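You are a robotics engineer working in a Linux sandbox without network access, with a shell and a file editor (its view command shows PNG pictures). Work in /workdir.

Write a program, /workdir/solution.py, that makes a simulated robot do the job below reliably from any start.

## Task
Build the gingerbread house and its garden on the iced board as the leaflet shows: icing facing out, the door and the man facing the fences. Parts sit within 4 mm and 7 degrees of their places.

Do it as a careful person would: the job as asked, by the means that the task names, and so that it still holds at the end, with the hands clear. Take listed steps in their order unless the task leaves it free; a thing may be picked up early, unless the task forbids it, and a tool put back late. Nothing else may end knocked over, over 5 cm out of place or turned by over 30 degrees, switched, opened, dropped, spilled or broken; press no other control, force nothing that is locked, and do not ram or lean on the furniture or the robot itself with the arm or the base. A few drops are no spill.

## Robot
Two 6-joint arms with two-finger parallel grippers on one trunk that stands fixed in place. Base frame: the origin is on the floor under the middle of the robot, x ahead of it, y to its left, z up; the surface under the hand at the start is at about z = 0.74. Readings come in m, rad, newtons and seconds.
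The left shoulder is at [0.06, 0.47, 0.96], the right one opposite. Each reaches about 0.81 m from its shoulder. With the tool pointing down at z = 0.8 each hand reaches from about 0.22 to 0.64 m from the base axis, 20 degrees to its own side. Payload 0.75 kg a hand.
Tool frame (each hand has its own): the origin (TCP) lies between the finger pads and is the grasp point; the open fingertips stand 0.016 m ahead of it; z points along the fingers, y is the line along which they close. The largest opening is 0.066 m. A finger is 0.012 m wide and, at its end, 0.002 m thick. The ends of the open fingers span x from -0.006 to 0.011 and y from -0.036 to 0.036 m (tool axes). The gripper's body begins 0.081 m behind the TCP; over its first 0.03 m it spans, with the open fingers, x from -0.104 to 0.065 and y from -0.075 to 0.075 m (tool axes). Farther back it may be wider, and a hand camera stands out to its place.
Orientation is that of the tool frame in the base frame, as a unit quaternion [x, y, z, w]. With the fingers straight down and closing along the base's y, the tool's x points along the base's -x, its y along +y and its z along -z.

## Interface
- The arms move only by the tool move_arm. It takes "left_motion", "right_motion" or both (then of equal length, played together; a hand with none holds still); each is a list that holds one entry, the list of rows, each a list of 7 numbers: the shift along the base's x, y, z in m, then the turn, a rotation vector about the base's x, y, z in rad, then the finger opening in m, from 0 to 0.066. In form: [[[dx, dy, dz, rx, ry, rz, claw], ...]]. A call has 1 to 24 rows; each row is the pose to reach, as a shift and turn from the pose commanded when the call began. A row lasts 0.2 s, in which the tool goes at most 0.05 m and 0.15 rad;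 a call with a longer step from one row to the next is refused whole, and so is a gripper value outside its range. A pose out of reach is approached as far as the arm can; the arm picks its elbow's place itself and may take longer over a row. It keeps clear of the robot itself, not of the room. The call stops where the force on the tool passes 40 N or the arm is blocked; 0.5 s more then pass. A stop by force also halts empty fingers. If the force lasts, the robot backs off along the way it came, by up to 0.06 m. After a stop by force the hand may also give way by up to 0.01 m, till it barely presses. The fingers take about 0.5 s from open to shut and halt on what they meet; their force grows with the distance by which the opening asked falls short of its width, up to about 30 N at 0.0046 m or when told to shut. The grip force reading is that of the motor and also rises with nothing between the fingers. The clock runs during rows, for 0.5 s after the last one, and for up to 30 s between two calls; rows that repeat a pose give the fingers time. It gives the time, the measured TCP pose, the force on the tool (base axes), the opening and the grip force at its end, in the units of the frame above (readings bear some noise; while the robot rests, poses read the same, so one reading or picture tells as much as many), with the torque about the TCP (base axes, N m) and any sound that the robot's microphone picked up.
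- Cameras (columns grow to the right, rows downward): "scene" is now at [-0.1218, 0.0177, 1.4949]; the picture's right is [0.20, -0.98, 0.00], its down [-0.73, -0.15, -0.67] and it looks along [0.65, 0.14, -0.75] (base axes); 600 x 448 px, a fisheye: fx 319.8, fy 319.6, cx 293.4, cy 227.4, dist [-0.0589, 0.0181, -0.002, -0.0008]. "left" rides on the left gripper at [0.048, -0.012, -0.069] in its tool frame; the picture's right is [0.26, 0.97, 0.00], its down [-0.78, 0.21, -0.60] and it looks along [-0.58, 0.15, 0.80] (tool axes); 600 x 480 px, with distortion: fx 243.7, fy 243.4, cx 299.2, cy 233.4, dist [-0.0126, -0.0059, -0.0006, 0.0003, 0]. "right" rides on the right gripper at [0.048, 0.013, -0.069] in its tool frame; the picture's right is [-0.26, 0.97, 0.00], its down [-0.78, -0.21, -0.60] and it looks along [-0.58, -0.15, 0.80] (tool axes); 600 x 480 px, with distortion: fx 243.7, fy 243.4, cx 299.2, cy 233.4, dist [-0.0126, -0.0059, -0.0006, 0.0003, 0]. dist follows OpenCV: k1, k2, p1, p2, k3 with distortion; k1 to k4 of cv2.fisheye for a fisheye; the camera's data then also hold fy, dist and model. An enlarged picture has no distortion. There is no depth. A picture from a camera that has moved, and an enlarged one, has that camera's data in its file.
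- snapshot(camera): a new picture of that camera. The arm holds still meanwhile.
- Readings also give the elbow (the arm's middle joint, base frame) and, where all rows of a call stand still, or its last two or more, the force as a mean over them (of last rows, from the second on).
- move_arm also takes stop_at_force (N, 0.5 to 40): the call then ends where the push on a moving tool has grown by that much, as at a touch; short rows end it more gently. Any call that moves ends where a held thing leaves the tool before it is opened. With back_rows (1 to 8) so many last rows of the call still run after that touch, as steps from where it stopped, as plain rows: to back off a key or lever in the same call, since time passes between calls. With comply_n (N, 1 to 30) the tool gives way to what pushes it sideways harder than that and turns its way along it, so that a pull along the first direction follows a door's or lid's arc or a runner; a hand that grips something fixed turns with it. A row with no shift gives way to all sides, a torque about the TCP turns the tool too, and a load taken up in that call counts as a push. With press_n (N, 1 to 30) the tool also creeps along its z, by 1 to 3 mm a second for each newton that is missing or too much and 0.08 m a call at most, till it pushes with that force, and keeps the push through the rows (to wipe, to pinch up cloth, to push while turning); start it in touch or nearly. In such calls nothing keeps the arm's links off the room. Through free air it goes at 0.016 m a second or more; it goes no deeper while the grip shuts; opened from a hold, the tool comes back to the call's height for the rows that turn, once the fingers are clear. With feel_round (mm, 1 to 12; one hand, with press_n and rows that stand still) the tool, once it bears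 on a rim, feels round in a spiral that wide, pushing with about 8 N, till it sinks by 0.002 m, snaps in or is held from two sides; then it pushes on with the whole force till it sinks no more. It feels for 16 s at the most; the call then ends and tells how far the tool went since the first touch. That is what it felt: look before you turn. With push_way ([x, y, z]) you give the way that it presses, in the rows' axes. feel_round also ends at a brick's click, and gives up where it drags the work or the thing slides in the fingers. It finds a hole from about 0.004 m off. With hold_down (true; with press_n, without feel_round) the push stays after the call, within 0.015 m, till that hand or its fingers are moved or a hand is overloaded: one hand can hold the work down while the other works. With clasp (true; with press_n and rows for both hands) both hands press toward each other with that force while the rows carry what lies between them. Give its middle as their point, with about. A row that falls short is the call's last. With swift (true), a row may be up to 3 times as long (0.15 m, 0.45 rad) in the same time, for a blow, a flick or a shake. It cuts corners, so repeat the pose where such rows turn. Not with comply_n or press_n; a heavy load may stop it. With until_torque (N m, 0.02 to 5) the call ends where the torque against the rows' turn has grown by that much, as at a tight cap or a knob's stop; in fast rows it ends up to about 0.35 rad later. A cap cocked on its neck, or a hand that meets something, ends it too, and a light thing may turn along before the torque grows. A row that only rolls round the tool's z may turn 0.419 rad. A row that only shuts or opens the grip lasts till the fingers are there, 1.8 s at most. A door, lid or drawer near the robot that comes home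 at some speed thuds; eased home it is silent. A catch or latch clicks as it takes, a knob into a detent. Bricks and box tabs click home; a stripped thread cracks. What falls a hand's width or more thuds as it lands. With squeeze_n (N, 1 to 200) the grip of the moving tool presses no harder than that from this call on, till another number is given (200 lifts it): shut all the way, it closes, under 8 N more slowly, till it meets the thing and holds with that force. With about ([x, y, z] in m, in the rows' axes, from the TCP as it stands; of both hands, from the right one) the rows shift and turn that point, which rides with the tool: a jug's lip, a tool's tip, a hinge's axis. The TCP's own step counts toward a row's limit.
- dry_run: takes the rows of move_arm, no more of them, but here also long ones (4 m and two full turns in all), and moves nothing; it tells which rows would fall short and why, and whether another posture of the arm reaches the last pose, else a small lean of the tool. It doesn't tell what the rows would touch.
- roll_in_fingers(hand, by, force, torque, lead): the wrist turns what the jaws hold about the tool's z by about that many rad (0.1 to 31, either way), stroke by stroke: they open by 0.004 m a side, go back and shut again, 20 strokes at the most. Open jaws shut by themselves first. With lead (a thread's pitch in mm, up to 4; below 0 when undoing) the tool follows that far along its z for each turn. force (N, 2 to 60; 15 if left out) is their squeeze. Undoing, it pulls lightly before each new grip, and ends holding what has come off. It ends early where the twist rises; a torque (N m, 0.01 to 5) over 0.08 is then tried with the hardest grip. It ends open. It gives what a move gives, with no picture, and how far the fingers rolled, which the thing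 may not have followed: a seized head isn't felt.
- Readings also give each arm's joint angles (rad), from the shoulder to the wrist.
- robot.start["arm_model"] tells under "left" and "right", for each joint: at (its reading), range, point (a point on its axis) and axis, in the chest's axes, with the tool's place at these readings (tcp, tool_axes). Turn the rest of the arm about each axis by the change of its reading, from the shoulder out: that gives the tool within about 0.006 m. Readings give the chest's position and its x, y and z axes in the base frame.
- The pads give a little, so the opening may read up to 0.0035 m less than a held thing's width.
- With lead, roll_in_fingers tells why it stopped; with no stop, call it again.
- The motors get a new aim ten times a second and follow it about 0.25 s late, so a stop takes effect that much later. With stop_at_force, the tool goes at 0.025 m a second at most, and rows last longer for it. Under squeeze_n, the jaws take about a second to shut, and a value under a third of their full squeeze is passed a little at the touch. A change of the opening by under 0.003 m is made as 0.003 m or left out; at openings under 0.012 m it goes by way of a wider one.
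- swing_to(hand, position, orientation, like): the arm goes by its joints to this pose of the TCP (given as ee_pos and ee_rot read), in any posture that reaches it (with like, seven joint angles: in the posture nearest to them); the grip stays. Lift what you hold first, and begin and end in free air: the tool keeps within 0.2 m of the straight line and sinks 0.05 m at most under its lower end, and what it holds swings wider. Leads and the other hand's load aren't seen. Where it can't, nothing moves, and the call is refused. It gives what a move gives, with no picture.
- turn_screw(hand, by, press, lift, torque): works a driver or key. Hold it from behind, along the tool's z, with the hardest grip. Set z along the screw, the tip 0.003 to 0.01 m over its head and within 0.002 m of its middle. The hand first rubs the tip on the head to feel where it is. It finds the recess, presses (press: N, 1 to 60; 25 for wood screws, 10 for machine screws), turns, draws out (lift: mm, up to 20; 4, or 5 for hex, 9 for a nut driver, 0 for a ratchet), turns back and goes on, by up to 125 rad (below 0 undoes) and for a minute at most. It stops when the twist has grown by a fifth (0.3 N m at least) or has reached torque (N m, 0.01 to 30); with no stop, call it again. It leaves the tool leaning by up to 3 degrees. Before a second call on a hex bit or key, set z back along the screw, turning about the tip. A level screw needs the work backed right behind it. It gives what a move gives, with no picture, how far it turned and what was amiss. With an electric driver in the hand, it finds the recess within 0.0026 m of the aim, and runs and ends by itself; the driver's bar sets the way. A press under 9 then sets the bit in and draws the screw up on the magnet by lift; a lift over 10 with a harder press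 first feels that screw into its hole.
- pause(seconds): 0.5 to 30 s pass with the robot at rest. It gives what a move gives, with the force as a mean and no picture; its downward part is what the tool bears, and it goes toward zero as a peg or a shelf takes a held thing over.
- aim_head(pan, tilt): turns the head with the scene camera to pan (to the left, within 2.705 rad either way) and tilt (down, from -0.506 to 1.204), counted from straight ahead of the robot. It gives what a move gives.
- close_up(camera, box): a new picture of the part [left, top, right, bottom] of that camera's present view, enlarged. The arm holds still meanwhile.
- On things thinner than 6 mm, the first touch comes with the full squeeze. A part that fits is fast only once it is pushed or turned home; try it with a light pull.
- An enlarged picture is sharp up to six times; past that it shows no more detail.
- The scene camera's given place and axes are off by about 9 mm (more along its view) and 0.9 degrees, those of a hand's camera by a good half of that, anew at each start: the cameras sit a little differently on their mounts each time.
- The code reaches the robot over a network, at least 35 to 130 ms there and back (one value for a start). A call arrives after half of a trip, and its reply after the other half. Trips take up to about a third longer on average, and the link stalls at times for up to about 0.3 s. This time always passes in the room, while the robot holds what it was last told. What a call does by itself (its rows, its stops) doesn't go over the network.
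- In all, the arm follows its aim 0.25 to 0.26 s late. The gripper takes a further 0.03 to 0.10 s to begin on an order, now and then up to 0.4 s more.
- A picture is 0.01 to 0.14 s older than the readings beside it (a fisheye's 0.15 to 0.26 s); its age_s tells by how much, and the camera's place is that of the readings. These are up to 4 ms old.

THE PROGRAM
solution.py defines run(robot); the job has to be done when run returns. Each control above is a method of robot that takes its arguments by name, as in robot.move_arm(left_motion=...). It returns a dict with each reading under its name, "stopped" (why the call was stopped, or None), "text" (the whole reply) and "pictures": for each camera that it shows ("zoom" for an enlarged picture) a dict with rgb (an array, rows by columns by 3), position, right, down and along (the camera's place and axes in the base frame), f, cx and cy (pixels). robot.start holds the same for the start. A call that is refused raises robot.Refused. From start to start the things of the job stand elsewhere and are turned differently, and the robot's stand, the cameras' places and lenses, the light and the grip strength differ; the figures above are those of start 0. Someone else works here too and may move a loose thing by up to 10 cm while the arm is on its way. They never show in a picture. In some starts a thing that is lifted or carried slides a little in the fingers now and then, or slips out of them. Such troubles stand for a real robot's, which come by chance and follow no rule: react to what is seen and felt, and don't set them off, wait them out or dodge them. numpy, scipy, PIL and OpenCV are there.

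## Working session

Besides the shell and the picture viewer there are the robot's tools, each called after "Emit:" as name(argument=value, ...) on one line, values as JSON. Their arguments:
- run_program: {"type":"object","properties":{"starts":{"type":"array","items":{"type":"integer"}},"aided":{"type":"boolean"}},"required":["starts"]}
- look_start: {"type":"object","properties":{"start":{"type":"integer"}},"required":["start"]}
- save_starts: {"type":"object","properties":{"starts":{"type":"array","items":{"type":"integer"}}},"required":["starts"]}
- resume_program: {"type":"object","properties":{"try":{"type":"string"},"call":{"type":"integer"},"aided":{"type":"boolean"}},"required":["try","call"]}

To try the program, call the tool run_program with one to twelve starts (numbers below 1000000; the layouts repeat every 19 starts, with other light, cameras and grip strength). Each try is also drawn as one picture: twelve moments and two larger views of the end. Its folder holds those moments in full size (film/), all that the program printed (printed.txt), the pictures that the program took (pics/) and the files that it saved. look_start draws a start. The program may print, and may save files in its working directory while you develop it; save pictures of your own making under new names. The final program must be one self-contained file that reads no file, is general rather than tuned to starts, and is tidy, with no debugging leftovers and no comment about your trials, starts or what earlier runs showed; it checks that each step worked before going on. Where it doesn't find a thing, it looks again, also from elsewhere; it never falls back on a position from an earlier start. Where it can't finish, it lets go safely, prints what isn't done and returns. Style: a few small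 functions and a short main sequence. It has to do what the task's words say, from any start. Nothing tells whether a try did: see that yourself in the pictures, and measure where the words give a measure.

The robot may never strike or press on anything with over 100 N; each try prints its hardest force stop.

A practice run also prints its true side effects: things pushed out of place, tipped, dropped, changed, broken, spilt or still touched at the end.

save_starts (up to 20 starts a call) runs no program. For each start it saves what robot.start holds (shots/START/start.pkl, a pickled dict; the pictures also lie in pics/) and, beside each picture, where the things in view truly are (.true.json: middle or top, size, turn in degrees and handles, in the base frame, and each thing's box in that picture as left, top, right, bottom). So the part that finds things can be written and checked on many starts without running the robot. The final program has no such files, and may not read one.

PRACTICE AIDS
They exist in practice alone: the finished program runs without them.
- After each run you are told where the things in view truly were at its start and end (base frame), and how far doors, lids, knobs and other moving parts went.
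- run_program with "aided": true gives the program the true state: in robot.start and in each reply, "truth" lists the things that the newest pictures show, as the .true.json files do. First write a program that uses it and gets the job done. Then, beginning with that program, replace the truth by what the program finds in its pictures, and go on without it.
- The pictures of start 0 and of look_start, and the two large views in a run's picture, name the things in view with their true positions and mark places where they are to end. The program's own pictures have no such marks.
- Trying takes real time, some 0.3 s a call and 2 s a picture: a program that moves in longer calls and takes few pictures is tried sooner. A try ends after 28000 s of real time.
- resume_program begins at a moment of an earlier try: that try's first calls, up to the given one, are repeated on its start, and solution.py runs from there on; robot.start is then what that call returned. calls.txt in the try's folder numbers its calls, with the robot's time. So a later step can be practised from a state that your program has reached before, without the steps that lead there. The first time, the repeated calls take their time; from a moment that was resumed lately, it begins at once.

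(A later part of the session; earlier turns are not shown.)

```bash
cd /workdir; ls -la . src dev; wc -l src/*; cat src/a_geo.py src/b_shapes.py
```

```text
.:
total 84
drwxr-xr-x  8 agent agent  4096 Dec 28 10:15 .
drwxr-xr-x 22 root  root   4096 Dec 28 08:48 ..
drwxr-xr-x  2 agent agent  4096 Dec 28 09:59 dev
-rw-r--r--  1 agent agent   727 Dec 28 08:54 lay.py
-rw-r--r--  1 agent agent 33130 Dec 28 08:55 lay.txt
-rw-r--r--  1 agent agent   628 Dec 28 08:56 mont.py
drwxr-xr-x  2 agent agent  4096 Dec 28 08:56 pics
drwxr-xr-x 21 agent agent  4096 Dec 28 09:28 runs
drwxr-xr-x 21 agent agent  4096 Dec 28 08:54 shots
-rw-r--r--  1 agent agent  7774 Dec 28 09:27 solution.py
drwxr-xr-x  2 agent agent  4096 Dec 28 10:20 src
drwxr-xr-x  3 agent agent  4096 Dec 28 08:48 start0

dev:
total 48056
drwxr-xr-x 2 agent agent     4096 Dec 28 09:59 .
drwxr-xr-x 8 agent agent     4096 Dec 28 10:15 ..
-rw-r--r-- 1 agent agent   156647 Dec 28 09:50 arm12.pkl
-rw-r--r-- 1 agent agent   156647 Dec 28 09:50 arm13.pkl
-rw-r--r-- 1 agent agent   156647 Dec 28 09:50 arm4.pkl
-rw-r--r-- 1 agent agent   156647 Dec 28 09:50 arm8.pkl
-rw-r--r-- 1 agent agent     4452 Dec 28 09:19 ba.py
-rw-r--r-- 1 agent agent     7305 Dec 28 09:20 ba2.pkl
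-rw-r--r-- 1 agent agent 23762972 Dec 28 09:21 ba4.pkl
-rw-r--r-- 1 agent agent 24632943 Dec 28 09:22 ba5.pkl
-rw-r--r-- 1 agent agent     4917 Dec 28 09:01 base0.py
-rw-r--r-- 1 agent agent      979 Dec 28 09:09 devlib.py
-rw-r--r-- 1 agent agent     2442 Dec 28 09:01 e1.py
-rw-r--r-- 1 agent agent     2857 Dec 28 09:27 e2.py
-rw-r--r-- 1 agent agent     7739 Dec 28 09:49 fing.pkl
-rw-r--r-- 1 agent agent     8145 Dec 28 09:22 models0.py
-rw-r--r-- 1 agent agent     3188 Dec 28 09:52 o1.txt
-rw-r--r-- 1 agent agent     3176 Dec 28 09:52 o2.txt
-rw-r--r-- 1 agent agent     1901 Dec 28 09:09 p1_geo.py
-rw-r--r-- 1 agent agent     4862 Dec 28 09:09 p2_solid.py
-rw-r--r-- 1 agent agent    10436 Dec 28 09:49 p4_eye.py
-rw-r--r-- 1 agent agent     1172 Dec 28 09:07 rect.py
-rw-r--r-- 1 agent agent      863 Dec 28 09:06 show.py
-rw-r--r-- 1 agent agent      685 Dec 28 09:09 t1.py
-rw-r--r-- 1 agent agent     2671 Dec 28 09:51 t10.py
-rw-r--r-- 1 agent agent      812 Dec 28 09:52 t11.py
-rw-r--r-- 1 agent agent     2112 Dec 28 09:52 t12.py
-rw-r--r-- 1 agent agent      812 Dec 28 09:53 t13.py
-rw-r--r-- 1 agent agent     2784 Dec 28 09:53 t14.py
-rw-r--r-- 1 agent agent     1093 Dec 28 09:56 t15.py
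-rw-r--r-- 1 agent agent     1209 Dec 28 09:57 t16.py
-rw-r--r-- 1 agent agent     2751 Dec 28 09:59 t17.py
-rw-r--r-- 1 agent agent      680 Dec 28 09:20 t2.py
-rw-r--r-- 1 agent agent      790 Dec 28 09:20 t3.py
-rw-r--r-- 1 agent agent     2144 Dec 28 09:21 t4.py
-rw-r--r-- 1 agent agent     1697 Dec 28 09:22 t5.py
-rw-r--r-- 1 agent agent      752 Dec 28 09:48 t6.py
-rw-r--r-- 1 agent agent     2793 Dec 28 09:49 t7.py
-rw-r--r-- 1 agent agent     1701 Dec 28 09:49 t8.py
-rw-r--r-- 1 agent agent      339 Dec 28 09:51 t9.py

src:
total 100
drwxr-xr-x 2 agent agent  4096 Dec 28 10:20 .
drwxr-xr-x 8 agent agent  4096 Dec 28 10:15 ..
-rw-r--r-- 1 agent agent  9407 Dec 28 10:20 a_geo.py
-rw-r--r-- 1 agent agent 13636 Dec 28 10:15 b_shapes.py
-rw-r--r-- 1 agent agent 14510 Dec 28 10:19 c_eye.py
-rw-r--r-- 1 agent agent 10661 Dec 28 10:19 d_arm.py
-rw-r--r-- 1 agent agent  9007 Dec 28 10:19 e_world.py
-rw-r--r-- 1 agent agent 10456 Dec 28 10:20 f_plan.py
-rw-r--r-- 1 agent agent 11833 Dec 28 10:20 g_skills.py
  229 src/a_geo.py
  259 src/b_shapes.py
  255 src/c_eye.py
  224 src/d_arm.py
  181 src/e_world.py
  183 src/f_plan.py
  270 src/g_skills.py
 1601 total
"""Builds the gingerbread house and its garden.

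Models of the parts are matched to the pictures. A Kalman filter turns the matches into the poses of the parts
and the errors of the arms and cameras. For each part a planner then picks grips, with a hand-over or a stop on
the way where one arm can't do it all, and each step is checked before the next is planned.
"""
import functools
import itertools
from collections import namedtuple

import cv2
import numpy as np
from scipy.spatial import ConvexHull
from scipy.spatial.distance import cdist
from scipy.spatial.transform import Rotation

MM, DEG = 0.001, np.pi / 180
X, Y, Z = np.eye(3)
HERE = np.eye(4)
TABLE = 0.74


class Trouble(Exception):
    """A step didn't go as planned."""


# ---------------------------------------------------------------- poses (4 x 4) and twists (shift, turn)

def norm(v):
    return np.linalg.norm(v, axis=-1)


def unit(v):
    return np.asarray(v, float) / np.maximum(norm(v), 1e-12)[..., None]


def rot(v):
    return cv2.Rodrigues(np.asarray(v, float))[0]


def rotvec(R):
    return Rotation.from_matrix(R).as_rotvec()


def pose(p=(0, 0, 0), R=np.eye(3)):
    T = np.eye(4)
    T[:3, :3], T[:3, 3] = R, p
    return T


def at(x=0, y=0, z=0, yaw=0):
    """A pose given in mm and degrees."""
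    return pose(np.array([x, y, z]) * MM, rot(Z * yaw * DEG))


def turn(axis, angles):
    """The poses that are turned by these angles about the axis 0, 1 or 2."""
    T = np.tile(HERE, (*np.shape(angles), 1, 1))
    i, j = (axis + 1) % 3, (axis + 2) % 3
    T[..., i, i] = T[..., j, j] = np.cos(angles)
    T[..., j, i], T[..., i, j] = np.sin(angles), -np.sin(angles)
    return T


def inv(T):
    return np.linalg.inv(T)


def apply(T, points):
    """Points carried by a pose, or by each of a row of poses."""
    return np.asarray(points) @ T[..., :3, :3].swapaxes(-1, -2) + (T[:3, 3] if T.ndim == 2 else T[:, None, :3, 3])


def axes(z, y):
    """The axes with this z, and with y as near to this y as can be."""
    z = unit(z)
    y = unit(np.asarray(y) - z * np.dot(y, z))
    return np.column_stack([np.cross(y, z), y, z])


def nudge(twist):
    return pose(twist[:3], rot(twist[3:]))


def twist_of(T):
    return np.r_[T[:3, 3], rotvec(T[:3, :3])]


def adjoint(T):
    """Carries a twist from the frame T into the frame that T is given in."""
    R = T[:3, :3]
    return np.block([[R, np.cross(T[:3, 3], R.T).T], [np.zeros((3, 3)), R]])


def spread(mm, degrees, T=HERE):
    """The covariance of a twist that has these standard deviations in the frame T."""
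    root = adjoint(T) * np.r_[np.broadcast_to(mm, 3) * MM, np.broadcast_to(degrees, 3) * DEG]
    return root @ root.T


def step_between(A, B):
    """The shift and the turn, in the base's axes, that lead from one pose to another."""
    return np.r_[B[:3, 3] - A[:3, 3], rotvec(B[:3, :3] @ A[:3, :3].T)]


def blend(A, B, share):
    step = share * step_between(A, B)
    return pose(A[:3, 3] + step[:3], rot(step[3:]) @ A[:3, :3])


# ---------------------------------------------------------------- solids made of coloured convex pieces

class Solid:
    def __init__(self, pieces):
        """pieces: pairs of corner points in mm and a colour."""
        self.hulls, edges, corners = [], [], []
        for points, _ in pieces:
            hull = ConvexHull(np.asarray(points, float) * MM)
            base = sum(map(len, corners))
            corners.append(hull.points)
            self.hulls.append(hull.equations[np.unique(hull.equations.round(6), axis=0, return_index=True)[1]])
            for i, k in itertools.product(range(len(hull.simplices)), range(3)):
                j = hull.neighbors[i, k]
                if i < j and hull.equations[i, :3] @ hull.equations[j, :3] < 0.9999:
                    edges.append((np.delete(hull.simplices[i], k) + base, hull.equations[[i, j]]))
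        self.corners, self.planes = np.vstack(corners), np.vstack(self.hulls)
        self.counts = np.array([len(planes) for planes in self.hulls])
        self.colours = np.array([colour for _, colour in pieces], float)
        self.ends, self.faces = (np.array(v) for v in zip(*edges))
        self.low, self.high = (np.array([f(c, 0) for c in corners]) for f in (np.min, np.max))
        self.centre = (self.low.min(0) + self.high.max(0)) / 2
        self.radius = norm(self.corners - self.centre).max()

    def points(self):
        """Points strewn along the edges."""
        gap = max(4 * MM, self.radius / 14)
        points = np.vstack([np.linspace(a, b, int(norm(b - a) / gap) + 2) for a, b in self.corners[self.ends]])
        points = points[np.argsort(-norm(points - self.centre))]
        return points[np.unique((points / (0.7 * gap)).round(), axis=0, return_index=True)[1]]

    def cast(self, eye, rays):
        """For rays from the eye: how far along them the solid is hit, and the normal and colour there."""
        depth, normal, colour = np.full(len(rays), np.inf), np.zeros(rays.shape), np.zeros(rays.shape)
        near = np.flatnonzero(norm(np.cross(rays, self.centre - eye)) < self.radius * norm(rays))
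        enter, leave = 0, np.inf
        for k in range(3):
            a, b = (np.outer(1 / (rays[near, k] + 1e-12), v[:, k] - eye[k]) for v in (self.low, self.high))
            enter, leave = np.maximum(enter, np.minimum(a, b)), np.minimum(leave, np.maximum(a, b))
        ray, piece = np.nonzero(enter <= leave)
        if not len(ray):
            return depth, normal, colour
        ray, counts = near[ray], self.counts[piece]
        first = np.cumsum(counts) - counts
        index = np.repeat(np.cumsum(self.counts)[piece] - counts - first, counts) + np.arange(counts.sum())
        planes = self.planes[index]
        slope = np.einsum('ij,ij->i', planes[:, :3], np.repeat(rays[ray], counts, 0)) + 1e-12
        t = -(planes[:, :3] @ eye + planes[:, 3]) / slope
        enter = np.maximum.reduceat(np.where(slope < 0, t, -np.inf), first)
        leave = np.minimum.reduceat(np.where(slope > 0, t, np.inf), first)
        face = np.maximum.reduceat(np.where(t == np.repeat(enter, counts), index, 0), first)
        hits = np.flatnonzero((enter < leave) & (enter > 0))
        hits = hits[np.argsort(-enter[hits])]
        depth[ray[hits]], normal[ray[hits]] = enter[hits], self.planes[face[hits], :3]
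        colour[ray[hits]] = self.colours[piece[hits]]
        return depth, normal, colour

    def lines(self, eye):
        """The edges that can show from the eye: outlines of the pieces, and creases that face it."""
        facing = self.faces[:, :, :3] @ eye + self.faces[:, :, 3] > 0
        crease = np.einsum('ij,ij->i', self.faces[:, 0, :3], self.faces[:, 1, :3]) < 0.85
        return self.ends[(facing[:, 0] != facing[:, 1]) | (facing[:, 0] & crease)]

    def distance(self, points, within):
        """A lower bound of each point's distance from the solid, worked out up to `within`."""
        def inside(p, low, high):
            return np.flatnonzero(functools.reduce(np.logical_and, (
                np.abs(p[:, k] - (low[k] + high[k]) / 2) < (high[k] - low[k]) / 2 + within for k in range(3))))

        result = np.full(len(points), float(within))
        near = inside(points, self.low.min(0), self.high.max(0))
        points = points[near]
        for planes, low, high in zip(self.hulls, self.low, self.high) if len(near) else ():
            close = inside(points, low, high)
            if len(close):
                boxed = norm(points[close] - points[close].clip(low, high))
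                sided = (planes[:, :3] @ points[close].T + planes[:, 3:]).max(0)
                result[near[close]] = np.minimum(result[near[close]], np.where(boxed > 0, np.maximum(boxed, sided), sided))
        return result


def clearance(solid, poses, others, within, room=None):
    """How near a solid comes to the others (solid, pose) at each of its poses, or the lesser `room` known."""
    room = np.full(len(poses), float(within)) if room is None else room.copy()
    for other, T in others:
        local = inv(T) @ poses
        reach = solid.radius + within
        near = np.flatnonzero((other.distance(apply(local, [solid.centre])[:, 0], reach) < reach) & (room > 0))
        for batch in np.array_split(near, len(near) // 100 + 1) if len(near) else ():
            for a, b, between in (solid, other, local[batch]), (other, solid, inv(local[batch])):
                gaps = b.distance(apply(between, a.points).reshape(-1, 3), within)
                room[batch] = np.minimum(room[batch], gaps.reshape(len(batch), -1).min(1))
    return room


def box(x0, x1, y0, y1, z0, z1):
    return np.array(list(itertools.product((x0, x1), (y0, y1), (z0, z1))), float)


def slab(outline, y0=-4, y1=4):
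    """A convex outline (x, z), drawn out along y."""
    return np.array([(x, y, z) for x, z in outline for y in (y0, y1)], float)


def arc(x, y, r, start=0, end=360, n=16):
    return [(x + r * np.cos(a), y + r * np.sin(a)) for a in np.linspace(start, end, n + 1) * DEG]


def lathe(x, y, profile, n=20):
    """A convex profile (radius, z), turned about the upright through x, y."""
    return np.array([(*p, z) for r, z in profile for p in arc(x, y, r, n=n)[1:]])


def both_sides(outline):
    return [(side * x, z) for x, z in outline for side in (1, -1)]


def mirrored(points):
    return [np.asarray(points, float) * (side, 1, 1) for side in (1, -1)]


# ---------------------------------------------------------------- the kit (mm; x to the right, y to the back, z up)

WALL, CLOTH, PLATE, ICING = (170, 165, 155), (88, 113, 136), (200, 203, 205), (236, 228, 214)
BISCUIT, WOOD, WAFER, COCOA = (178, 104, 55), (205, 165, 108), (200, 170, 100), (80, 45, 25)
RED, YELLOW, GREEN, BLUE = (185, 28, 35), (220, 170, 25), (45, 130, 48), (45, 95, 180)
PINK, PAPER, DARK, BLACK = (238, 175, 190), (205, 203, 197), (45, 32, 30), (42, 42, 42)
SPINS = turn(2, np.arange(0, 360, 15) * DEG)
LYING = turn(0, np.array([-90, 90]) * DEG)

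# Where a part can be gripped: the point between the pads, the line along which they close, the width there,
# how far the fingertips reach past the point, and how much worse this grip is than the best.
Pinch = namedtuple('Pinch', 'point axis width depth cost')


class Kind:
    """body: its pieces; icing: pieces that only show; turns: the turns that leave it the same;
    rests: how it can lie; steady: it always stands level on the table."""

    def __init__(self, name, body, icing=(), pinches=(), turns=HERE[None], rests=LYING, steady=False):
        self.name, self.pinches, self.turns, self.steady = name, pinches, turns, steady
        self.core, self.look = Solid(body), Solid([*body, *icing])
        self.round = len(turns) >= len(SPINS)
        self.rests = [pose([*-apply(T, self.core.centre)[:2], -apply(T, self.core.corners)[:, 2].min()]) @ T
                      for T in (HERE[None] if steady else rests)]


def socket(x, y, half_x, base, colour, floor, half_y=4, wall=5.5, height=12.4):
    """A slot: four walls that are chamfered inside at the top, and its floor."""
    profile = (0.5, 0), (0.5, height - 2.4), (3, height), (0.5 + wall, height), (0.5 + wall, 0)
    corners = (1, 1), (1, -1), (-1, -1), (-1, 1), (1, 1)
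    walls = [[(x + i * (half_x + out), y + j * (half_y + out), base + z) for out, z in profile for i, j in pair]
             for pair in itertools.pairwise(corners)]
    bottom = box(x - half_x - 0.5, x + half_x + 0.5, y - half_y - 0.5, y + half_y + 0.5, base - 1, base + 0.5)
    return [(points, colour) for points in walls] + [(bottom, floor)]


def sweet(x, y, z, r, colour):
    return lathe(x, y, [(0.8 * r, z), (r, z + 0.2 * r), (0.75 * r, z + 0.42 * r), (0.3 * r, z + 0.56 * r)], 12), colour


def stud(x, z, r, colour):
    """A sweet on a part's front."""
    return sweet(x, z, 4.1, r, colour)[0][:, [0, 2, 1]] * (1, -1, 1), colour


def piping(path, r=1.3, colour=ICING):
    """A line of icing on a part's front."""
    section = (1, 0), (1, 0.5), (0.45, 1.1), (-0.45, 1.1), (-1, 0.5), (-1, 0)
    lines = [(a, b, unit(b - a)[::-1] * (r, -r)) for a, b in itertools.pairwise(np.array(path, float))]
    return [([(p[0] + s * n[0], -4 - h * r, p[1] + s * n[1]) for p in (a, b) for s, h in section], colour)
            for a, b, n in lines]


def by_faces(middle, points):
    """Pinches across a flat part's faces; they are the better, the nearer they lie over its middle."""
    return [Pinch((side * x, 0, z), Y, 8, 7, 0.02 * x + 0.01 * abs(z - middle))
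            for x, z in points for side in ((1, -1) if x else (1,))]


def by_edges(x, z, axis, width, cost):
    return [Pinch((x, 0, z), axis, width, depth, cost + extra) for depth, extra in ((7, 0), (2, 1))]


def iced_board():
    def bevelled(x, y0, y1, z0, z1, bevel):
        return np.vstack([box(-x, x, y0, y1, z0, z1 - bevel), box(bevel - x, x - bevel, y0 + bevel, y1 - bevel, z0, z1)])

    body = [(bevelled(149.8, -111.8, 111.8, 0, 11.8, 1.5), PLATE), (bevelled(46.5, -6.5, 76.5, 11.8, 26.6, 2.5), ICING)]
    body += socket(0, 35, 55, 12, ICING, DARK, 50, 7, 14.5) + socket(0, -58, 14, 12, ICING, DARK)
    for side in 1, -1:
        body += socket(side * 115, 60, 9, 12, ICING, DARK) + socket(side * 50, -94, 28, 12, ICING, DARK)
        body += [(lathe(side * 112, -40, [(13.6, 11.8), (7.9, 30.7)]), GREEN)]
    icing = [(box(-150.1, 150.1, -108, 108, 0, 9.6), RED), (box(-146, 146, -112.1, 112.1, 0, 9.6), RED)]
    icing += [sweet(x, y, 11.8, 4.1, colour) for x, y, colour in
              ((-6, -78, RED), (5, -86, GREEN), (-5, -95, YELLOW), (5, -104, BLUE), (4, -40, PINK))]
    return Kind('iced board', body, icing, steady=True)


def stand(name, half_x, half_y, slots, more=()):
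    sockets = [piece for kind, x, y in slots for piece in socket(x, y, half_width(kind), 10, WOOD, (110, 80, 50))]
    return Kind(name, [(box(-half_x, half_x, -half_y, half_y, 0, 10), WOOD), *sockets, *more], steady=True)


def half_width(kind):
    """Half the width of a flat part's foot."""
    return kind.core.corners[kind.core.corners[:, 2] < MM, 0].max() / MM


def gable(name, icing):
    down, out = unit([1, -1]), unit([1, 1])
    foot = np.array([0, APEX]) + PEG * down
    peg = slab([foot + s * w * down + h * out for w, h in ((6.4, -1), (6.4, 8), (4.8, 11.7)) for s in (1, -1)])
    body = [slab([*both_sides([(55, 0), (55, APEX - 55)]), (0, APEX)]), *mirrored(peg)]
    border = piping([(-50.3, 18.2), (-50.3, 64.4), (0, 113.7), (50.3, 64.4), (50.3, 18.2)])
    pinches = by_faces(75, [(0, 100), (0, 76), (24, 76), (40, 54), (40, 26)])
    x, z = foot + 5 * out
    pinches += [p for side in (1, -1) for p in by_edges(side * x, z, unit([side, 0, -1]), 13, 6)]
    return Kind(name, [(points, BISCUIT) for points in body], border + icing, pinches)


def door_gable():
    icing = [(slab([(15.2, 17.6), *arc(0, 48.5, 15.2, 0, 180, 8), (-15.2, 17.6)], -4.6, -3.9), RED)]
    icing += piping([(16.2, 18.2), *arc(0, 48.5, 16.2, 0, 180, 8), (-16.2, 18.2)]) + piping(arc(0, 86.8, 8, n=10), 1.8, GREEN)
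    icing += [stud(x, 29 + 14.1 * k, 3.9, colour) for x in (33, -33) for k, colour in enumerate((YELLOW, GREEN, PINK))]
    return gable('door gable', icing)


def window_gable():
    icing = piping(arc(0, 58.6, 18)) + piping([(-18, 58.6), (18, 58.6)], 1.1) + piping([(0, 40.6), (0, 76.6)], 1.1)
    return gable('window gable', icing + [stud(0, 58.6, 3.6, YELLOW)] + [stud(x, 27, 3.9, BLUE) for x in (-30, -10, 10, 30)])


def side_wall():
    icing = [(box(x - 11, x + 11, -4.3, -3.9, 23, 47), YELLOW) for x in (-19, 19)]
    for x, k in itertools.product((-19, 19), (-1, 0, 1)):
        icing += piping([(x - 11, 35 + 12 * k), (x + 11, 35 + 12 * k)], 1) + piping([(x + 11 * k, 23), (x + 11 * k, 47)], 1)
    pinches = by_faces(45, [(0, 51), (0, 34), (16, 51), (29, 50), (29, 28), (0, 12)]) + by_edges(0, 31.5, Z, 63, 5)
    return Kind('side wall', [(box(-41, 41, -4, 4, 0, 63), BISCUIT)], icing, pinches)


def tree():
    tiers = [(23.9, 18), (11.2, 40.3)], [(18.6, 40.3), (7.5, 60.7)], [(12.7, 60.7), (0.8, 85)]
    body = [(slab(both_sides(outline)), BISCUIT) for outline in ([(9, 0), (9, 18)], *tiers)]
    icing = [(slab(both_sides([(max(x - 1.1, 0.1), min(z, 83)) for x, z in tier]), -4.3, -3.9), GREEN) for tier in tiers]
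    icing += [stud(x, z, 2.3, colour) for x, z, colour in ((-1, 65, RED), (5, 46, PINK), (-7, 29, YELLOW), (11, 24, RED))]
    return Kind('tree', body, icing, by_faces(48, [(0, 64), (0, 47), (0, 28), (10, 25), (0, 10)]) + by_edges(0, 9, X, 18, 3))


def man():
    outlines = (both_sides([(14, 0), (14, 8.5), (11, 35)]), arc(0, 58.3, 10.7)[1:],
                both_sides([(21.8, 35), (23, 44.7), (11, 46.8), (4, 48.8)]))
    icing = [stud(0, 24.8 + 8.1 * k, 2.5, colour) for k, colour in enumerate((RED, GREEN, RED))]
    icing += [stud(x, 60.6, 1.6, ICING) for x in (-4, 4)] + piping(arc(0, 57.3, 5.5, 205, 335, 3), 1)
    pinches = by_faces(45, [(0, 58), (0, 41), (14, 40), (0, 16)])
    pinches += by_edges(0, 58.3, X, 21, 0.8) + by_edges(0, 41, X, 46, 1.2) + by_edges(0, 24, X, 24, 2)
    return Kind('man', [(slab(outline), BISCUIT) for outline in outlines], icing, pinches)


def fence():
    body = [box(-28, 28, -4, 4, 0, 30.2), *(slab([(x - 7, 30.2), (x + 7, 30.2), (x, 42)]) for x in (-21, -7, 7, 21))]
    icing = [(box(-26.4, 26.4, -4.2, 4.2, z - 1.9, z + 1.9), COCOA) for z in (19.4, 28.7)]
    pinches = by_faces(25, [(0, 25), (7, 27), (19, 26), (0, 10)]) + by_edges(0, 21, X, 56, 2)
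    return Kind('fence', [(points, WAFER) for points in body], icing, pinches, SPINS[::12])


def roof():
    plate = mirrored(box(7.8, 47.5, -66, 66, 0, 8)) + [box(-7.8, 7.8, *y, 0, 8) for y in ((-66, -51), (-41, 41), (51, 66))]
    body = [(points, BISCUIT) for points in plate] + [(lathe(0, 0, [(10.9, 8), (10.9, 25.5), (9, 27.5)]), PINK)]
    icing = [sweet(s * 31, s * (2.5 - k) * 20.6, 8, 3.5, (YELLOW, GREEN, RED)[k % 3]) for s in (1, -1) for k in range(6)]
    pinches = [Pinch((0, 0, 20), T[:3, 0], 22, 7, 0) for T in SPINS[:12]]
    pinches += [Pinch((x, y, 4), Z, 8, 6, 4) for x, y in ((36, 0), (24, 57), (-24, 57))]
    rests = [HERE, *(turn(1, np.array([150, 210]) * DEG)), *(turn(0, np.array([160]) * DEG))]
    return Kind('roof', body, icing, pinches, SPINS[::12], rests)


def lollipop(name, colour):
    head = lathe(0, 0, [(r, 63.4 + z) for r, z in arc(0, 0, 11.4, -80, 80, 8)], 16)
    body = [(head, colour), (lathe(0, 0, [(12.3, 61.2), (12.3, 65.6)], 16), colour),
            (lathe(0, 0, [(1.1, 0), (2.2, 1.8), (2.2, 63)], 12), ICING)]
    pinches = [Pinch((0, 0, 63.4), X, 24, 6, 0), Pinch((0, 0, 38), X, 4.4, 4, 2.5), Pinch((0, 0, 22), X, 4.4, 4, 3)]
    pinches += [Pinch((0, 0, 63.4), unit([1, 0, slant]), 23, 6, 1.5) for slant in (0.7, -0.7)]
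    return Kind(name, body, (), pinches, SPINS, turn(0, np.array([81, 91, 102, 118, 139]) * DEG))


def candy_stick():
    pinches = [Pinch((0, 0, z), X, 13, 3.5, 0.03 * z) for z in (0, 22, 45)]
    body = [(lathe(0, 0, [(6.5, -63), (6.5, 63)]), (215, 208, 200))]
    return Kind('candy stick', body, (), pinches, np.vstack([SPINS, SPINS @ turn(0, np.pi)]), LYING[:1])


def candy_rest():
    blocks = [p for y in (-45, 45) for p in mirrored(slab([(0, 0), (16, 0), (16, 13), (6.6, 13), (0, 10)], y - 4, y + 4))]
    return Kind('candy rest', [(points, WOOD) for points in (box(-16, 16, -51.4, 51.4, 0, 4), *blocks)], steady=True)


def leaflet():
    sheet = apply(turn(0, -LEAN * DEG), box(-210, 210, 0, 2, 0, 297))
    return Kind('leaflet', [(sheet, PAPER)], steady=True)


APEX, PEG, LEAN = 120.8, 48, 20
DOOR, WINDOW, SIDE, TREE, MAN, FENCE = door_gable(), window_gable(), side_wall(), tree(), man(), fence()
ROOF, CANDY, RED_LOLLY, YELLOW_LOLLY = roof(), candy_stick(), lollipop('red lollipop', RED), lollipop('yellow lollipop', YELLOW)
WALL_SLOTS = (SIDE, 0, -105), (SIDE, 0, -35), (DOOR, 0, 35), (WINDOW, 0, 105)
TRIM_SLOTS = (FENCE, -42, -85), (FENCE, 42, -85), (MAN, 0, 0), (TREE, -42, 85), (TREE, 42, 85)
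HOLDERS = [(lathe(x, 0, [(8.9, 10), (8.9, 26.4)]), WOOD) for x in (-64, 64)]
BOARD, LEAFLET = iced_board(), leaflet()

# The things that hold parts at first, with their parts.
STANDS = {
    stand('wall stand', 66, 125, WALL_SLOTS): [(kind, at(x, y, 10.5)) for kind, x, y in WALL_SLOTS],
    stand('trimmings stand', 88, 110, TRIM_SLOTS, HOLDERS): [(kind, at(x, y, 10.5)) for kind, x, y in TRIM_SLOTS],
    candy_rest(): [(CANDY, at(z=18.5) @ LYING[0])],
}
LOOSE = ROOF, ROOF, RED_LOLLY, YELLOW_LOLLY

# A part's place on the board, and the way into it: the shifts (mm) from which it comes, the last one first.
Place = namedtuple('Place', 'kind local way')


def slot(kind, x, y, yaw=0):
    return Place(kind, at(x, y, 12.5, yaw), [(0, 0, 17), (0, 0, 42)])


def between_gables(side):
    return Place(SIDE, at(side * 51, 35, 12.5, side * 90), [(0, 0, 18), (side * 12, 0, 18), (side * 32, 0, 42)])


def on_pegs(side):
    local = at(0, 35, 12.5 + APEX) @ turn(1, side * 45 * DEG) @ at(side * PEG)
    return Place(ROOF, local, [local[:3, 2] * 15, local[:3, 2] * 40])


def in_gumdrop(kind, side):
    return Place(kind, at(side * 112, -40, 13), [(0, 0, 21), (0, 0, 45)])


STEPS = [
    [slot(WINDOW, 0, 81, 180), slot(DOOR, 0, -11)],
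    [between_gables(-1), between_gables(1)],
    [on_pegs(1), on_pegs(-1)],
    [Place(CANDY, at(0, 35, 12.5 + APEX + 8.6) @ LYING[0], [(0, 0, 8), (0, 0, 35)])],
    [slot(TREE, -115, 60), slot(TREE, 115, 60), in_gumdrop(RED_LOLLY, -1), in_gumdrop(YELLOW_LOLLY, 1)],
    [slot(MAN, 0, -58), slot(FENCE, -50, -94), slot(FENCE, 50, -94)],
]
YARD = Place(ROOF, at(0, -81, 24.4, 90), [(0, 0, 8), (0, 0, 40)])  # a roof can lie on the empty front sockets


# ---------------------------------------------------------------- the robot's shape (mm)

TIP = 16.4


def finger_middle(z):
    """The tool's x of the fingers' middle line at the tool's z."""
    return 3.2 + 0.083 * (z - TIP)


@functools.cache
def fingers(gap):
    stations = ((TIP, 5, 5, -0.1, 1.4), (-33.5, 19.5, 18.7, 5.1, 24), (-48, 23, 23, 6.2, 27), (-60, 23, 23, 7.9, 27))
    rings = [[(finger_middle(z) + s * w, gap / 2 + y, z) for w, y in ((w0, y0), (w1, y1)) for s in (1, -1)]
             for z, w0, w1, y0, y1 in stations]
    return Solid([(np.vstack(part) * (1, side, 1), BLACK) for part in (rings[:2], rings[1:]) for side in (1, -1)])


def palm(side):
    pieces = (box(-22, 22, -76, 76, -104, -75), box(-20, 20, -45, 45, -76, -60), box(-40, 24, -45, 45, -140, -104),
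              box(-118, -40, -24, 24, -142, -93), box(-38, 38, -42, 42, -215, -140))
    camera = box(20, 66, -12 * side - 10, -12 * side + 10, -104, -72)
    return Solid([(points, BLACK) for points in pieces]), Solid([(camera, BLACK)])


FOREARM = Solid([(box(-38, 38, -44, 44, -30, 310), BLACK)])
UPPER_ARM = Solid([(np.vstack([box(-40, 40, -50, 50, 0, 300), box(40, 95, -50, 50, 260, 335)]), BLACK)])
TRUNK = Solid([(points, BLACK) for points in (box(-200, 180, -620, 620, 700, 835), box(-200, 195, -620, 620, 700, 800),
                                              *(lathe(60, y, [(100, 835), (65, 1000)], 8) for y in (-470, 470)))])
```

```bash
cd /workdir; cat src/c_eye.py
```

```text
# ---------------------------------------------------------------- matching solids to a picture

Match = namedtuple('Match', 'twist information share count size')


def tint(colours):
    """Hue and saturation in two numbers that hardly change with shade, and the brightness."""
    c = np.asarray(colours, np.float32) + np.float32(12)
    total = c[..., 0] + c[..., 1] + c[..., 2]
    return (c[..., 0] - c[..., 1]) / total, (c[..., 1] - c[..., 2]) / total, total


def alike(seen, colours):
    """How well colours match, from 0 to 1."""
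    (a, b, light), (a0, b0, light0) = tint(seen), tint(colours)
    return np.exp(-((a - a0) ** 2 + (b - b0) ** 2) / (2 * 0.06 ** 2) - np.log(light / light0) ** 2 / (2 * 0.4 ** 2))


def tint_miss(seen, own, other):
    """How ill colours fit one side of an edge, where they may be mixed with some of the other side's."""
    (a, b, _), (a0, b0, _), (a1, b1, _) = tint(seen), tint(own[:, None]), tint((0.6 * own + 0.4 * other)[:, None])
    da, db = a1 - a0, b1 - b0
    t = np.clip(((a - a0) * da + (b - b0) * db) / (da * da + db * db + 1e-6), -0.3, 1)
    return ((a - a0 - t * da) ** 2 + (b - b0 - t * db) ** 2) / (2 * 0.07 ** 2)


def without_stripes(colours):
    """Makes red count as white."""
    red = np.clip(colours @ np.float32([1, -3, 2]), 0, np.maximum(colours[..., 0] - colours[..., 1], 0))
    return colours + red[..., None] * np.float32([0, 1, 1])


def render(solids, eye, rays):
    """The depth and the shaded colour that solids (solid, pose) give along rays from the eye."""
    depth, colour = np.full(len(rays), 9.0), np.tile(np.array(WALL, float), (len(rays), 1))
    for solid, T in solids:
        d, normal, c = solid.cast(apply(inv(T), eye), rays @ T[:3, :3])
        hit = d < depth
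        depth[hit], colour[hit] = d[hit], c[hit] * (0.65 + 0.7 * (normal[hit] @ T[2, :3]).clip(-0.2, 0.5))[:, None]
    return depth, colour


class View:
    """An undistorted picture. T is the camera's pose; solids (owner: solid, pose) is what is expected in it."""

    def __init__(self, picture, camera):
        self.camera, self.T, self.solids = camera, camera.T, {}
        self.f, self.c = picture['f'], np.array([picture['cx'], picture['cy']])
        self.image = picture['rgb'].astype(np.float32)
        self.size = np.array(self.image.shape[1::-1])
        self.blurred, self.gain = {}, np.ones(3)

    def grid(self, step):
        return np.stack(np.meshgrid(*(np.arange(0.0, n, step) for n in self.size)), -1)

    def project(self, points):
        return points[..., :2] / np.maximum(points[..., 2:], 1e-3) * self.f + self.c

    def rays(self, pixels):
        return np.concatenate([(pixels - self.c) / self.f, np.ones((*pixels.shape[:-1], 1))], -1) @ self.T[:3, :3].T

    def ground(self, pixels, height=0.0):
        """The points at this height over the table that show at these pixels."""
        rays = self.rays(pixels)
        return self.T[:3, 3] + rays * (TABLE + height - self.T[2, 3]) / np.minimum(rays[..., 2:], -0.05)

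    def read(self, pixels, blur):
        """The picture's colours at these pixels, free of the camera's colour cast."""
        if blur not in self.blurred:
            self.blurred[blur] = cv2.GaussianBlur(self.image, (0, 0), blur)
        found = cv2.remap(self.blurred[blur], pixels.astype(np.float32), None, cv2.INTER_LINEAR,
                          borderMode=cv2.BORDER_REPLICATE)
        return found / self.gain.astype(np.float32)

    def expect(self, pixels):
        depth, colour = render(self.solids.values(), self.T[:3, 3], self.rays(pixels.reshape(-1, 2)))
        return depth.reshape(pixels.shape[:-1]), colour.reshape(*pixels.shape[:-1], 3)

    def balance(self):
        """Finds the camera's brightness and colour cast from the things that fill the picture."""
        pixels = self.grid(16)
        (depth, colour), seen = self.expect(pixels), self.read(pixels, 1.5) * self.gain
        ratio = np.log((seen + 1) / (colour + 1))[(depth < 9) & (colour.max(-1) > 70) & (seen.max(-1) > 55)]
        if len(ratio) > 50:
            self.gain = np.exp(np.median(ratio - ratio[:, 1:2], 0) + np.median(ratio[:, 1]))


class Outline:
    """Marks on the edges that a thing shows at the pose T: their pixels and normals, the colours on both sides,
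    and how they move with a twist of the thing."""

    def __init__(self, view, thing, T, most):
        self.view, self.kind = view, thing.kind
        solid = view.solids[thing][0]
        view.solids[thing] = solid, T
        local = inv(view.T) @ T
        ends = solid.lines(inv(local)[:3, 3])
        a, b = (apply(local, solid.corners[ends[:, k]]) for k in (0, 1))
        length = norm(b - a) * view.f / np.maximum(np.minimum(a[:, 2], b[:, 2]), 0.05)
        total = np.cumsum(length)
        run = np.arange(1, total[-1], max(3.0, total[-1] / 6000))
        edge = np.searchsorted(total, run)
        points = b[edge] + ((total[edge] - run) / length[edge])[:, None] * (a - b)[edge]
        pixels = view.project(points)
        normals = unit(view.project(points + 1e-3 * (b - a)[edge]) - pixels)[:, ::-1] * (1, -1)
        keep = np.flatnonzero((points[:, 2] > 0.02) & np.all((pixels > 4) & (pixels < view.size - 5), 1))
        keep = keep[::len(keep) // (4 * most) + 1]
        keep = keep[view.expect(pixels[keep])[0] > points[keep, 2] - 0.4 * MM]
        sides = view.expect(pixels[keep, None] + np.array([[-1.2], [1.2]]) * normals[keep, None])[1]
        strong = np.flatnonzero(norm(sides[:, 1] - sides[:, 0]) > 35)
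        strong = strong[np.linspace(0, len(strong) - 1, min(most, len(strong))).astype(int)]
        self.pixels, self.normals, self.sides = pixels[keep[strong]], normals[keep[strong]], sides[strong]
        self.points = apply(inv(local), points[keep[strong]])
        self.move(T)

    def move(self, T):
        local = inv(self.view.T) @ T
        p = apply(local, self.points)
        self.pixels = self.view.project(p)
        flow = (local[:2, :3] - (p[:, :2] / p[:, 2:])[:, :, None] * local[2, :3]) * (self.view.f / p[:, 2])[:, None, None]
        self.flow = np.concatenate([flow, np.cross(self.points[:, None], flow)], 2)

    def likeness(self, pixels, blur):
        """For each mark (rows) at each of its trial pixels (columns): the step in colour, and its worth from 0 to 1."""
        seen = [self.view.read(pixels + s * (1.0 + blur) * self.normals[:, None], blur) for s in (-1, 1)]
        if self.kind is CANDY:
            seen = [without_stripes(colours) for colours in seen]
        wanted = (self.sides[:, 1] - self.sides[:, 0]).astype(np.float32)
        step = ((seen[1] - seen[0]) @ (wanted / norm(wanted)[:, None])[:, :, None])[..., 0]
        miss = sum(tint_miss(seen[k], self.sides[:, k], self.sides[:, 1 - k]) for k in (0, 1)) if self.kind else 0
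        return step, np.clip(step / (0.45 * norm(wanted)[:, None]), 0, 1) * np.exp(-miss)

    def edges(self, reach):
        """Each mark's three likeliest edges along its normal: their offsets in pixels and their worth."""
        t = np.arange(-reach - 1, reach + 2.0)
        step, worth = self.likeness(self.pixels[:, None] + t[:, None] * self.normals[:, None], 0.6)
        left, mid, right = step[:, :-2], step[:, 1:-1], step[:, 2:]
        worth = np.where((mid > left) & (mid >= right) & (mid > 9), worth[:, 1:-1], 0)
        offsets = t[1:-1] + np.clip(0.5 * (left - right) / np.minimum(left - 2 * mid + right, -1e-6), -0.5, 0.5)
        order = np.argsort(-worth, axis=1)[:, :3]
        return np.take_along_axis(offsets, order, 1), np.take_along_axis(worth, order, 1)


def rough_fit(outline, prior):
    """Slides an outline over the picture as far as the prior allows, coarse to fine; returns the best twist."""
    root = np.linalg.cholesky(prior)
    _, sizes, modes = np.linalg.svd((outline.flow @ root).reshape(-1, 6) / np.sqrt(len(outline.flow)), full_matrices=False)
    moves = (outline.flow @ root @ modes.T).astype(np.float32)

    def search(start, pair, reach, blur):
        steps = [np.arange(-(n := int(min(reach, 3.3 * s) / (1.3 * blur))), n + 1) * 1.3 * blur / s if k in pair else [0]
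                 for k, s in enumerate(sizes + 1e-9)]
        trials = start + np.array(list(itertools.product(*steps)))
        worth = outline.likeness(outline.pixels[:, None] + (moves @ trials.T).transpose(0, 2, 1), blur)[1].mean(0)
        return trials, worth * (1 - 0.012 * (trials ** 2).sum(1))

    coarse = int(np.clip(sizes[0] / 5, 1, 8))
    trials, worth = search(np.zeros(6), (0, 1), 30 * coarse, coarse)
    rivals = []
    while len(rivals) < 4 and (worth.max() > 0 or not rivals):
        best = trials[worth.argmax()] if rivals else np.zeros(6)
        worth[norm((trials - best) * sizes) < 3 * coarse] = 0
        for blur in sorted({coarse, (coarse + 1) // 2, (coarse + 3) // 4, 1}, reverse=True):
            for pair in (0, 1), (2, 3), (4, 5), (0, 1):
                near, value = search(best, pair, (6 if blur == coarse else 4) * blur, blur)
                best = near[value.argmax()]
        rivals.append((value.max(), tuple(best)))
    return root @ modes.T @ max(rivals)[1]


def fit(view, thing, T, prior):
    """Fits a thing to the picture, from the pose T on. The match holds the twist from there, the information
    about it, the share of the marks that were found, their number, and the outline's size in pixels."""
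    outline, stiffness = Outline(view, thing, T, 160), inv(prior)
    x = rough_fit(outline, prior) if len(outline.points) >= 15 else np.zeros(6)
    for reach, widths in (8, (4, 3, 2, 1.5)), (4, (1.5, 1, 0.8)), (3, (0.8, 0.7)):
        if reach > 3:
            outline = Outline(view, thing, T @ nudge(x), 450)
        if len(outline.points) < 15:
            return Match(x, np.zeros((6, 6)), 0.0, len(outline.points), 0.0)
        outline.move(T @ nudge(x))
        offsets, worth = outline.edges(reach)
        J, change = np.einsum('ij,ijk->ik', outline.normals, outline.flow), np.zeros(6)
        for width in np.repeat(widths, 2):
            miss = offsets - (J @ change)[:, None]
            weight = worth / (1 + (miss / width) ** 2) ** 2
            pick = np.arange(len(J)), weight.argmax(1)
            weighted = J.T * weight[pick] / max(1, width) ** 2
            information = weighted @ J
            change = np.linalg.solve(information + stiffness, weighted @ offsets[pick] - stiffness @ x)
        x = twist_of(nudge(x) @ nudge(change))
    found = (np.abs(miss[pick]) < 1.3) & (worth[pick] > 0.15)
    return Match(x, information, found.mean(), len(found), norm(outline.pixels.std(0)))


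class Search:
    """Seeks a group of solids (solid, pose within the group) among the colours that nothing known explains."""

    def __init__(self, view, group, striped, step):
        self.view, self.group, self.step, self.pixels = view, group, step, view.grid(step)
        self.radius = max(solid.radius for solid, _ in group)
        self.depth, expected = view.expect(self.pixels)
        self.seen = view.read(self.pixels, 0.4 * step)
        self.usual = alike(self.seen, expected)
        if striped:
            self.seen = without_stripes(self.seen)

    def sample(self, T):
        """Points strewn evenly over what shows of the group at the pose T, and their colours."""
        eye, middle = self.view.T[:3, 3], apply(T @ self.group[0][1], self.group[0][0].centre)
        across = np.linspace(-1.2, 1.2, 40) * self.radius
        offsets = np.stack(np.meshgrid(across, across), -1).reshape(-1, 2) @ axes(middle - eye, self.view.T[:3, 1])[:, :2].T
        rays = middle - eye + offsets
        depth, colour = render([(solid, T @ local) for solid, local in self.group], eye, rays)
        return (eye + rays * depth[:, None])[depth < 9], colour[depth < 9]

    def spots(self, rests, allowed):
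        """The places, likeliest first, around which the mix of colours is that of the group."""
        middle = self.view.ground(self.view.size / 2)
        colours = np.vstack([self.sample(pose(middle) @ S @ rest)[1] for S in SPINS[::6] for rest in rests])
        palette = np.unique(np.vstack([solid.colours for solid, _ in self.group]), axis=0)
        shares = np.bincount(alike(colours[:, None], palette).argmax(1), minlength=len(palette)) / (4 * len(rests) * 900)
        blur = 0.5 * self.radius * self.view.f / norm(middle - self.view.T[:3, 3]) / self.step
        likes = alike(self.seen[..., None, :], palette)
        gains = np.clip(likes - self.usual[..., None], 0, 1) * (likes == likes.max(-1, keepdims=True)) * allowed[..., None]
        found = np.stack([cv2.GaussianBlur(gains[..., k], (0, 0), blur) for k in range(len(palette))], -1)
        score = np.sqrt(found * shares).sum(-1) + np.sqrt(1 - shares.sum()) * (np.sqrt(1 - found.sum(-1).clip(max=1)) - 1)
        peaks = (score == cv2.dilate(score, np.ones((2 * int(blur) + 3,) * 2))) & (score > 0.15 * shares.sum())
        return self.view.ground(self.pixels[peaks][np.argsort(-score[peaks])], np.mean(self.sample(pose(middle) @ rests[0])[0][:, 2]) - TABLE)

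    def best_shift(self, T, reach, n):
        """The pose near T, shifted over the table, at which the group explains most, and how much that is."""
        points, colours = self.sample(T)
        shifts = np.stack(np.meshgrid(*[np.linspace(-reach, reach, n)] * 2, [0]), -1).reshape(-1, 3)
        local = apply(inv(self.view.T), points + shifts[:, None])
        index = (self.view.project(local) / self.step).round().astype(int)
        inside = index.clip(0, np.array(self.depth.shape[::-1]) - 1)
        u, v = inside.transpose(2, 0, 1)
        shown = (inside == index).all(-1) & (self.depth[v, u] > local[..., 2] - 25 * MM)
        gain = ((alike(self.seen[v, u], colours) - self.usual[v, u]) * shown).sum(1)
        return gain.max(), pose(shifts[gain.argmax()]) @ T

    def poses(self, spot, rests):
        """The likeliest poses of the group near a spot on the table."""
        start = pose([*spot[:2], TABLE])
        coarse = [self.best_shift(start @ S @ rest, 0.7 * self.radius, 15) for S in SPINS for rest in rests]
        fine = []
        for _, T in sorted(coarse, key=lambda found: -found[0])[:5]:
            pivot = pose(apply(T, self.group[0][0].centre))
            turned = pivot @ turn(2, np.arange(-9, 10, 3) * DEG) @ inv(pivot) @ T
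            fine.append(max((self.best_shift(T, 0.12 * self.radius, 9) for T in turned), key=lambda found: found[0]))
        fine.sort(key=lambda found: -found[0])
        return [T for gain, T in fine[:3] if gain > max(5, 0.8 * fine[0][0])]
```

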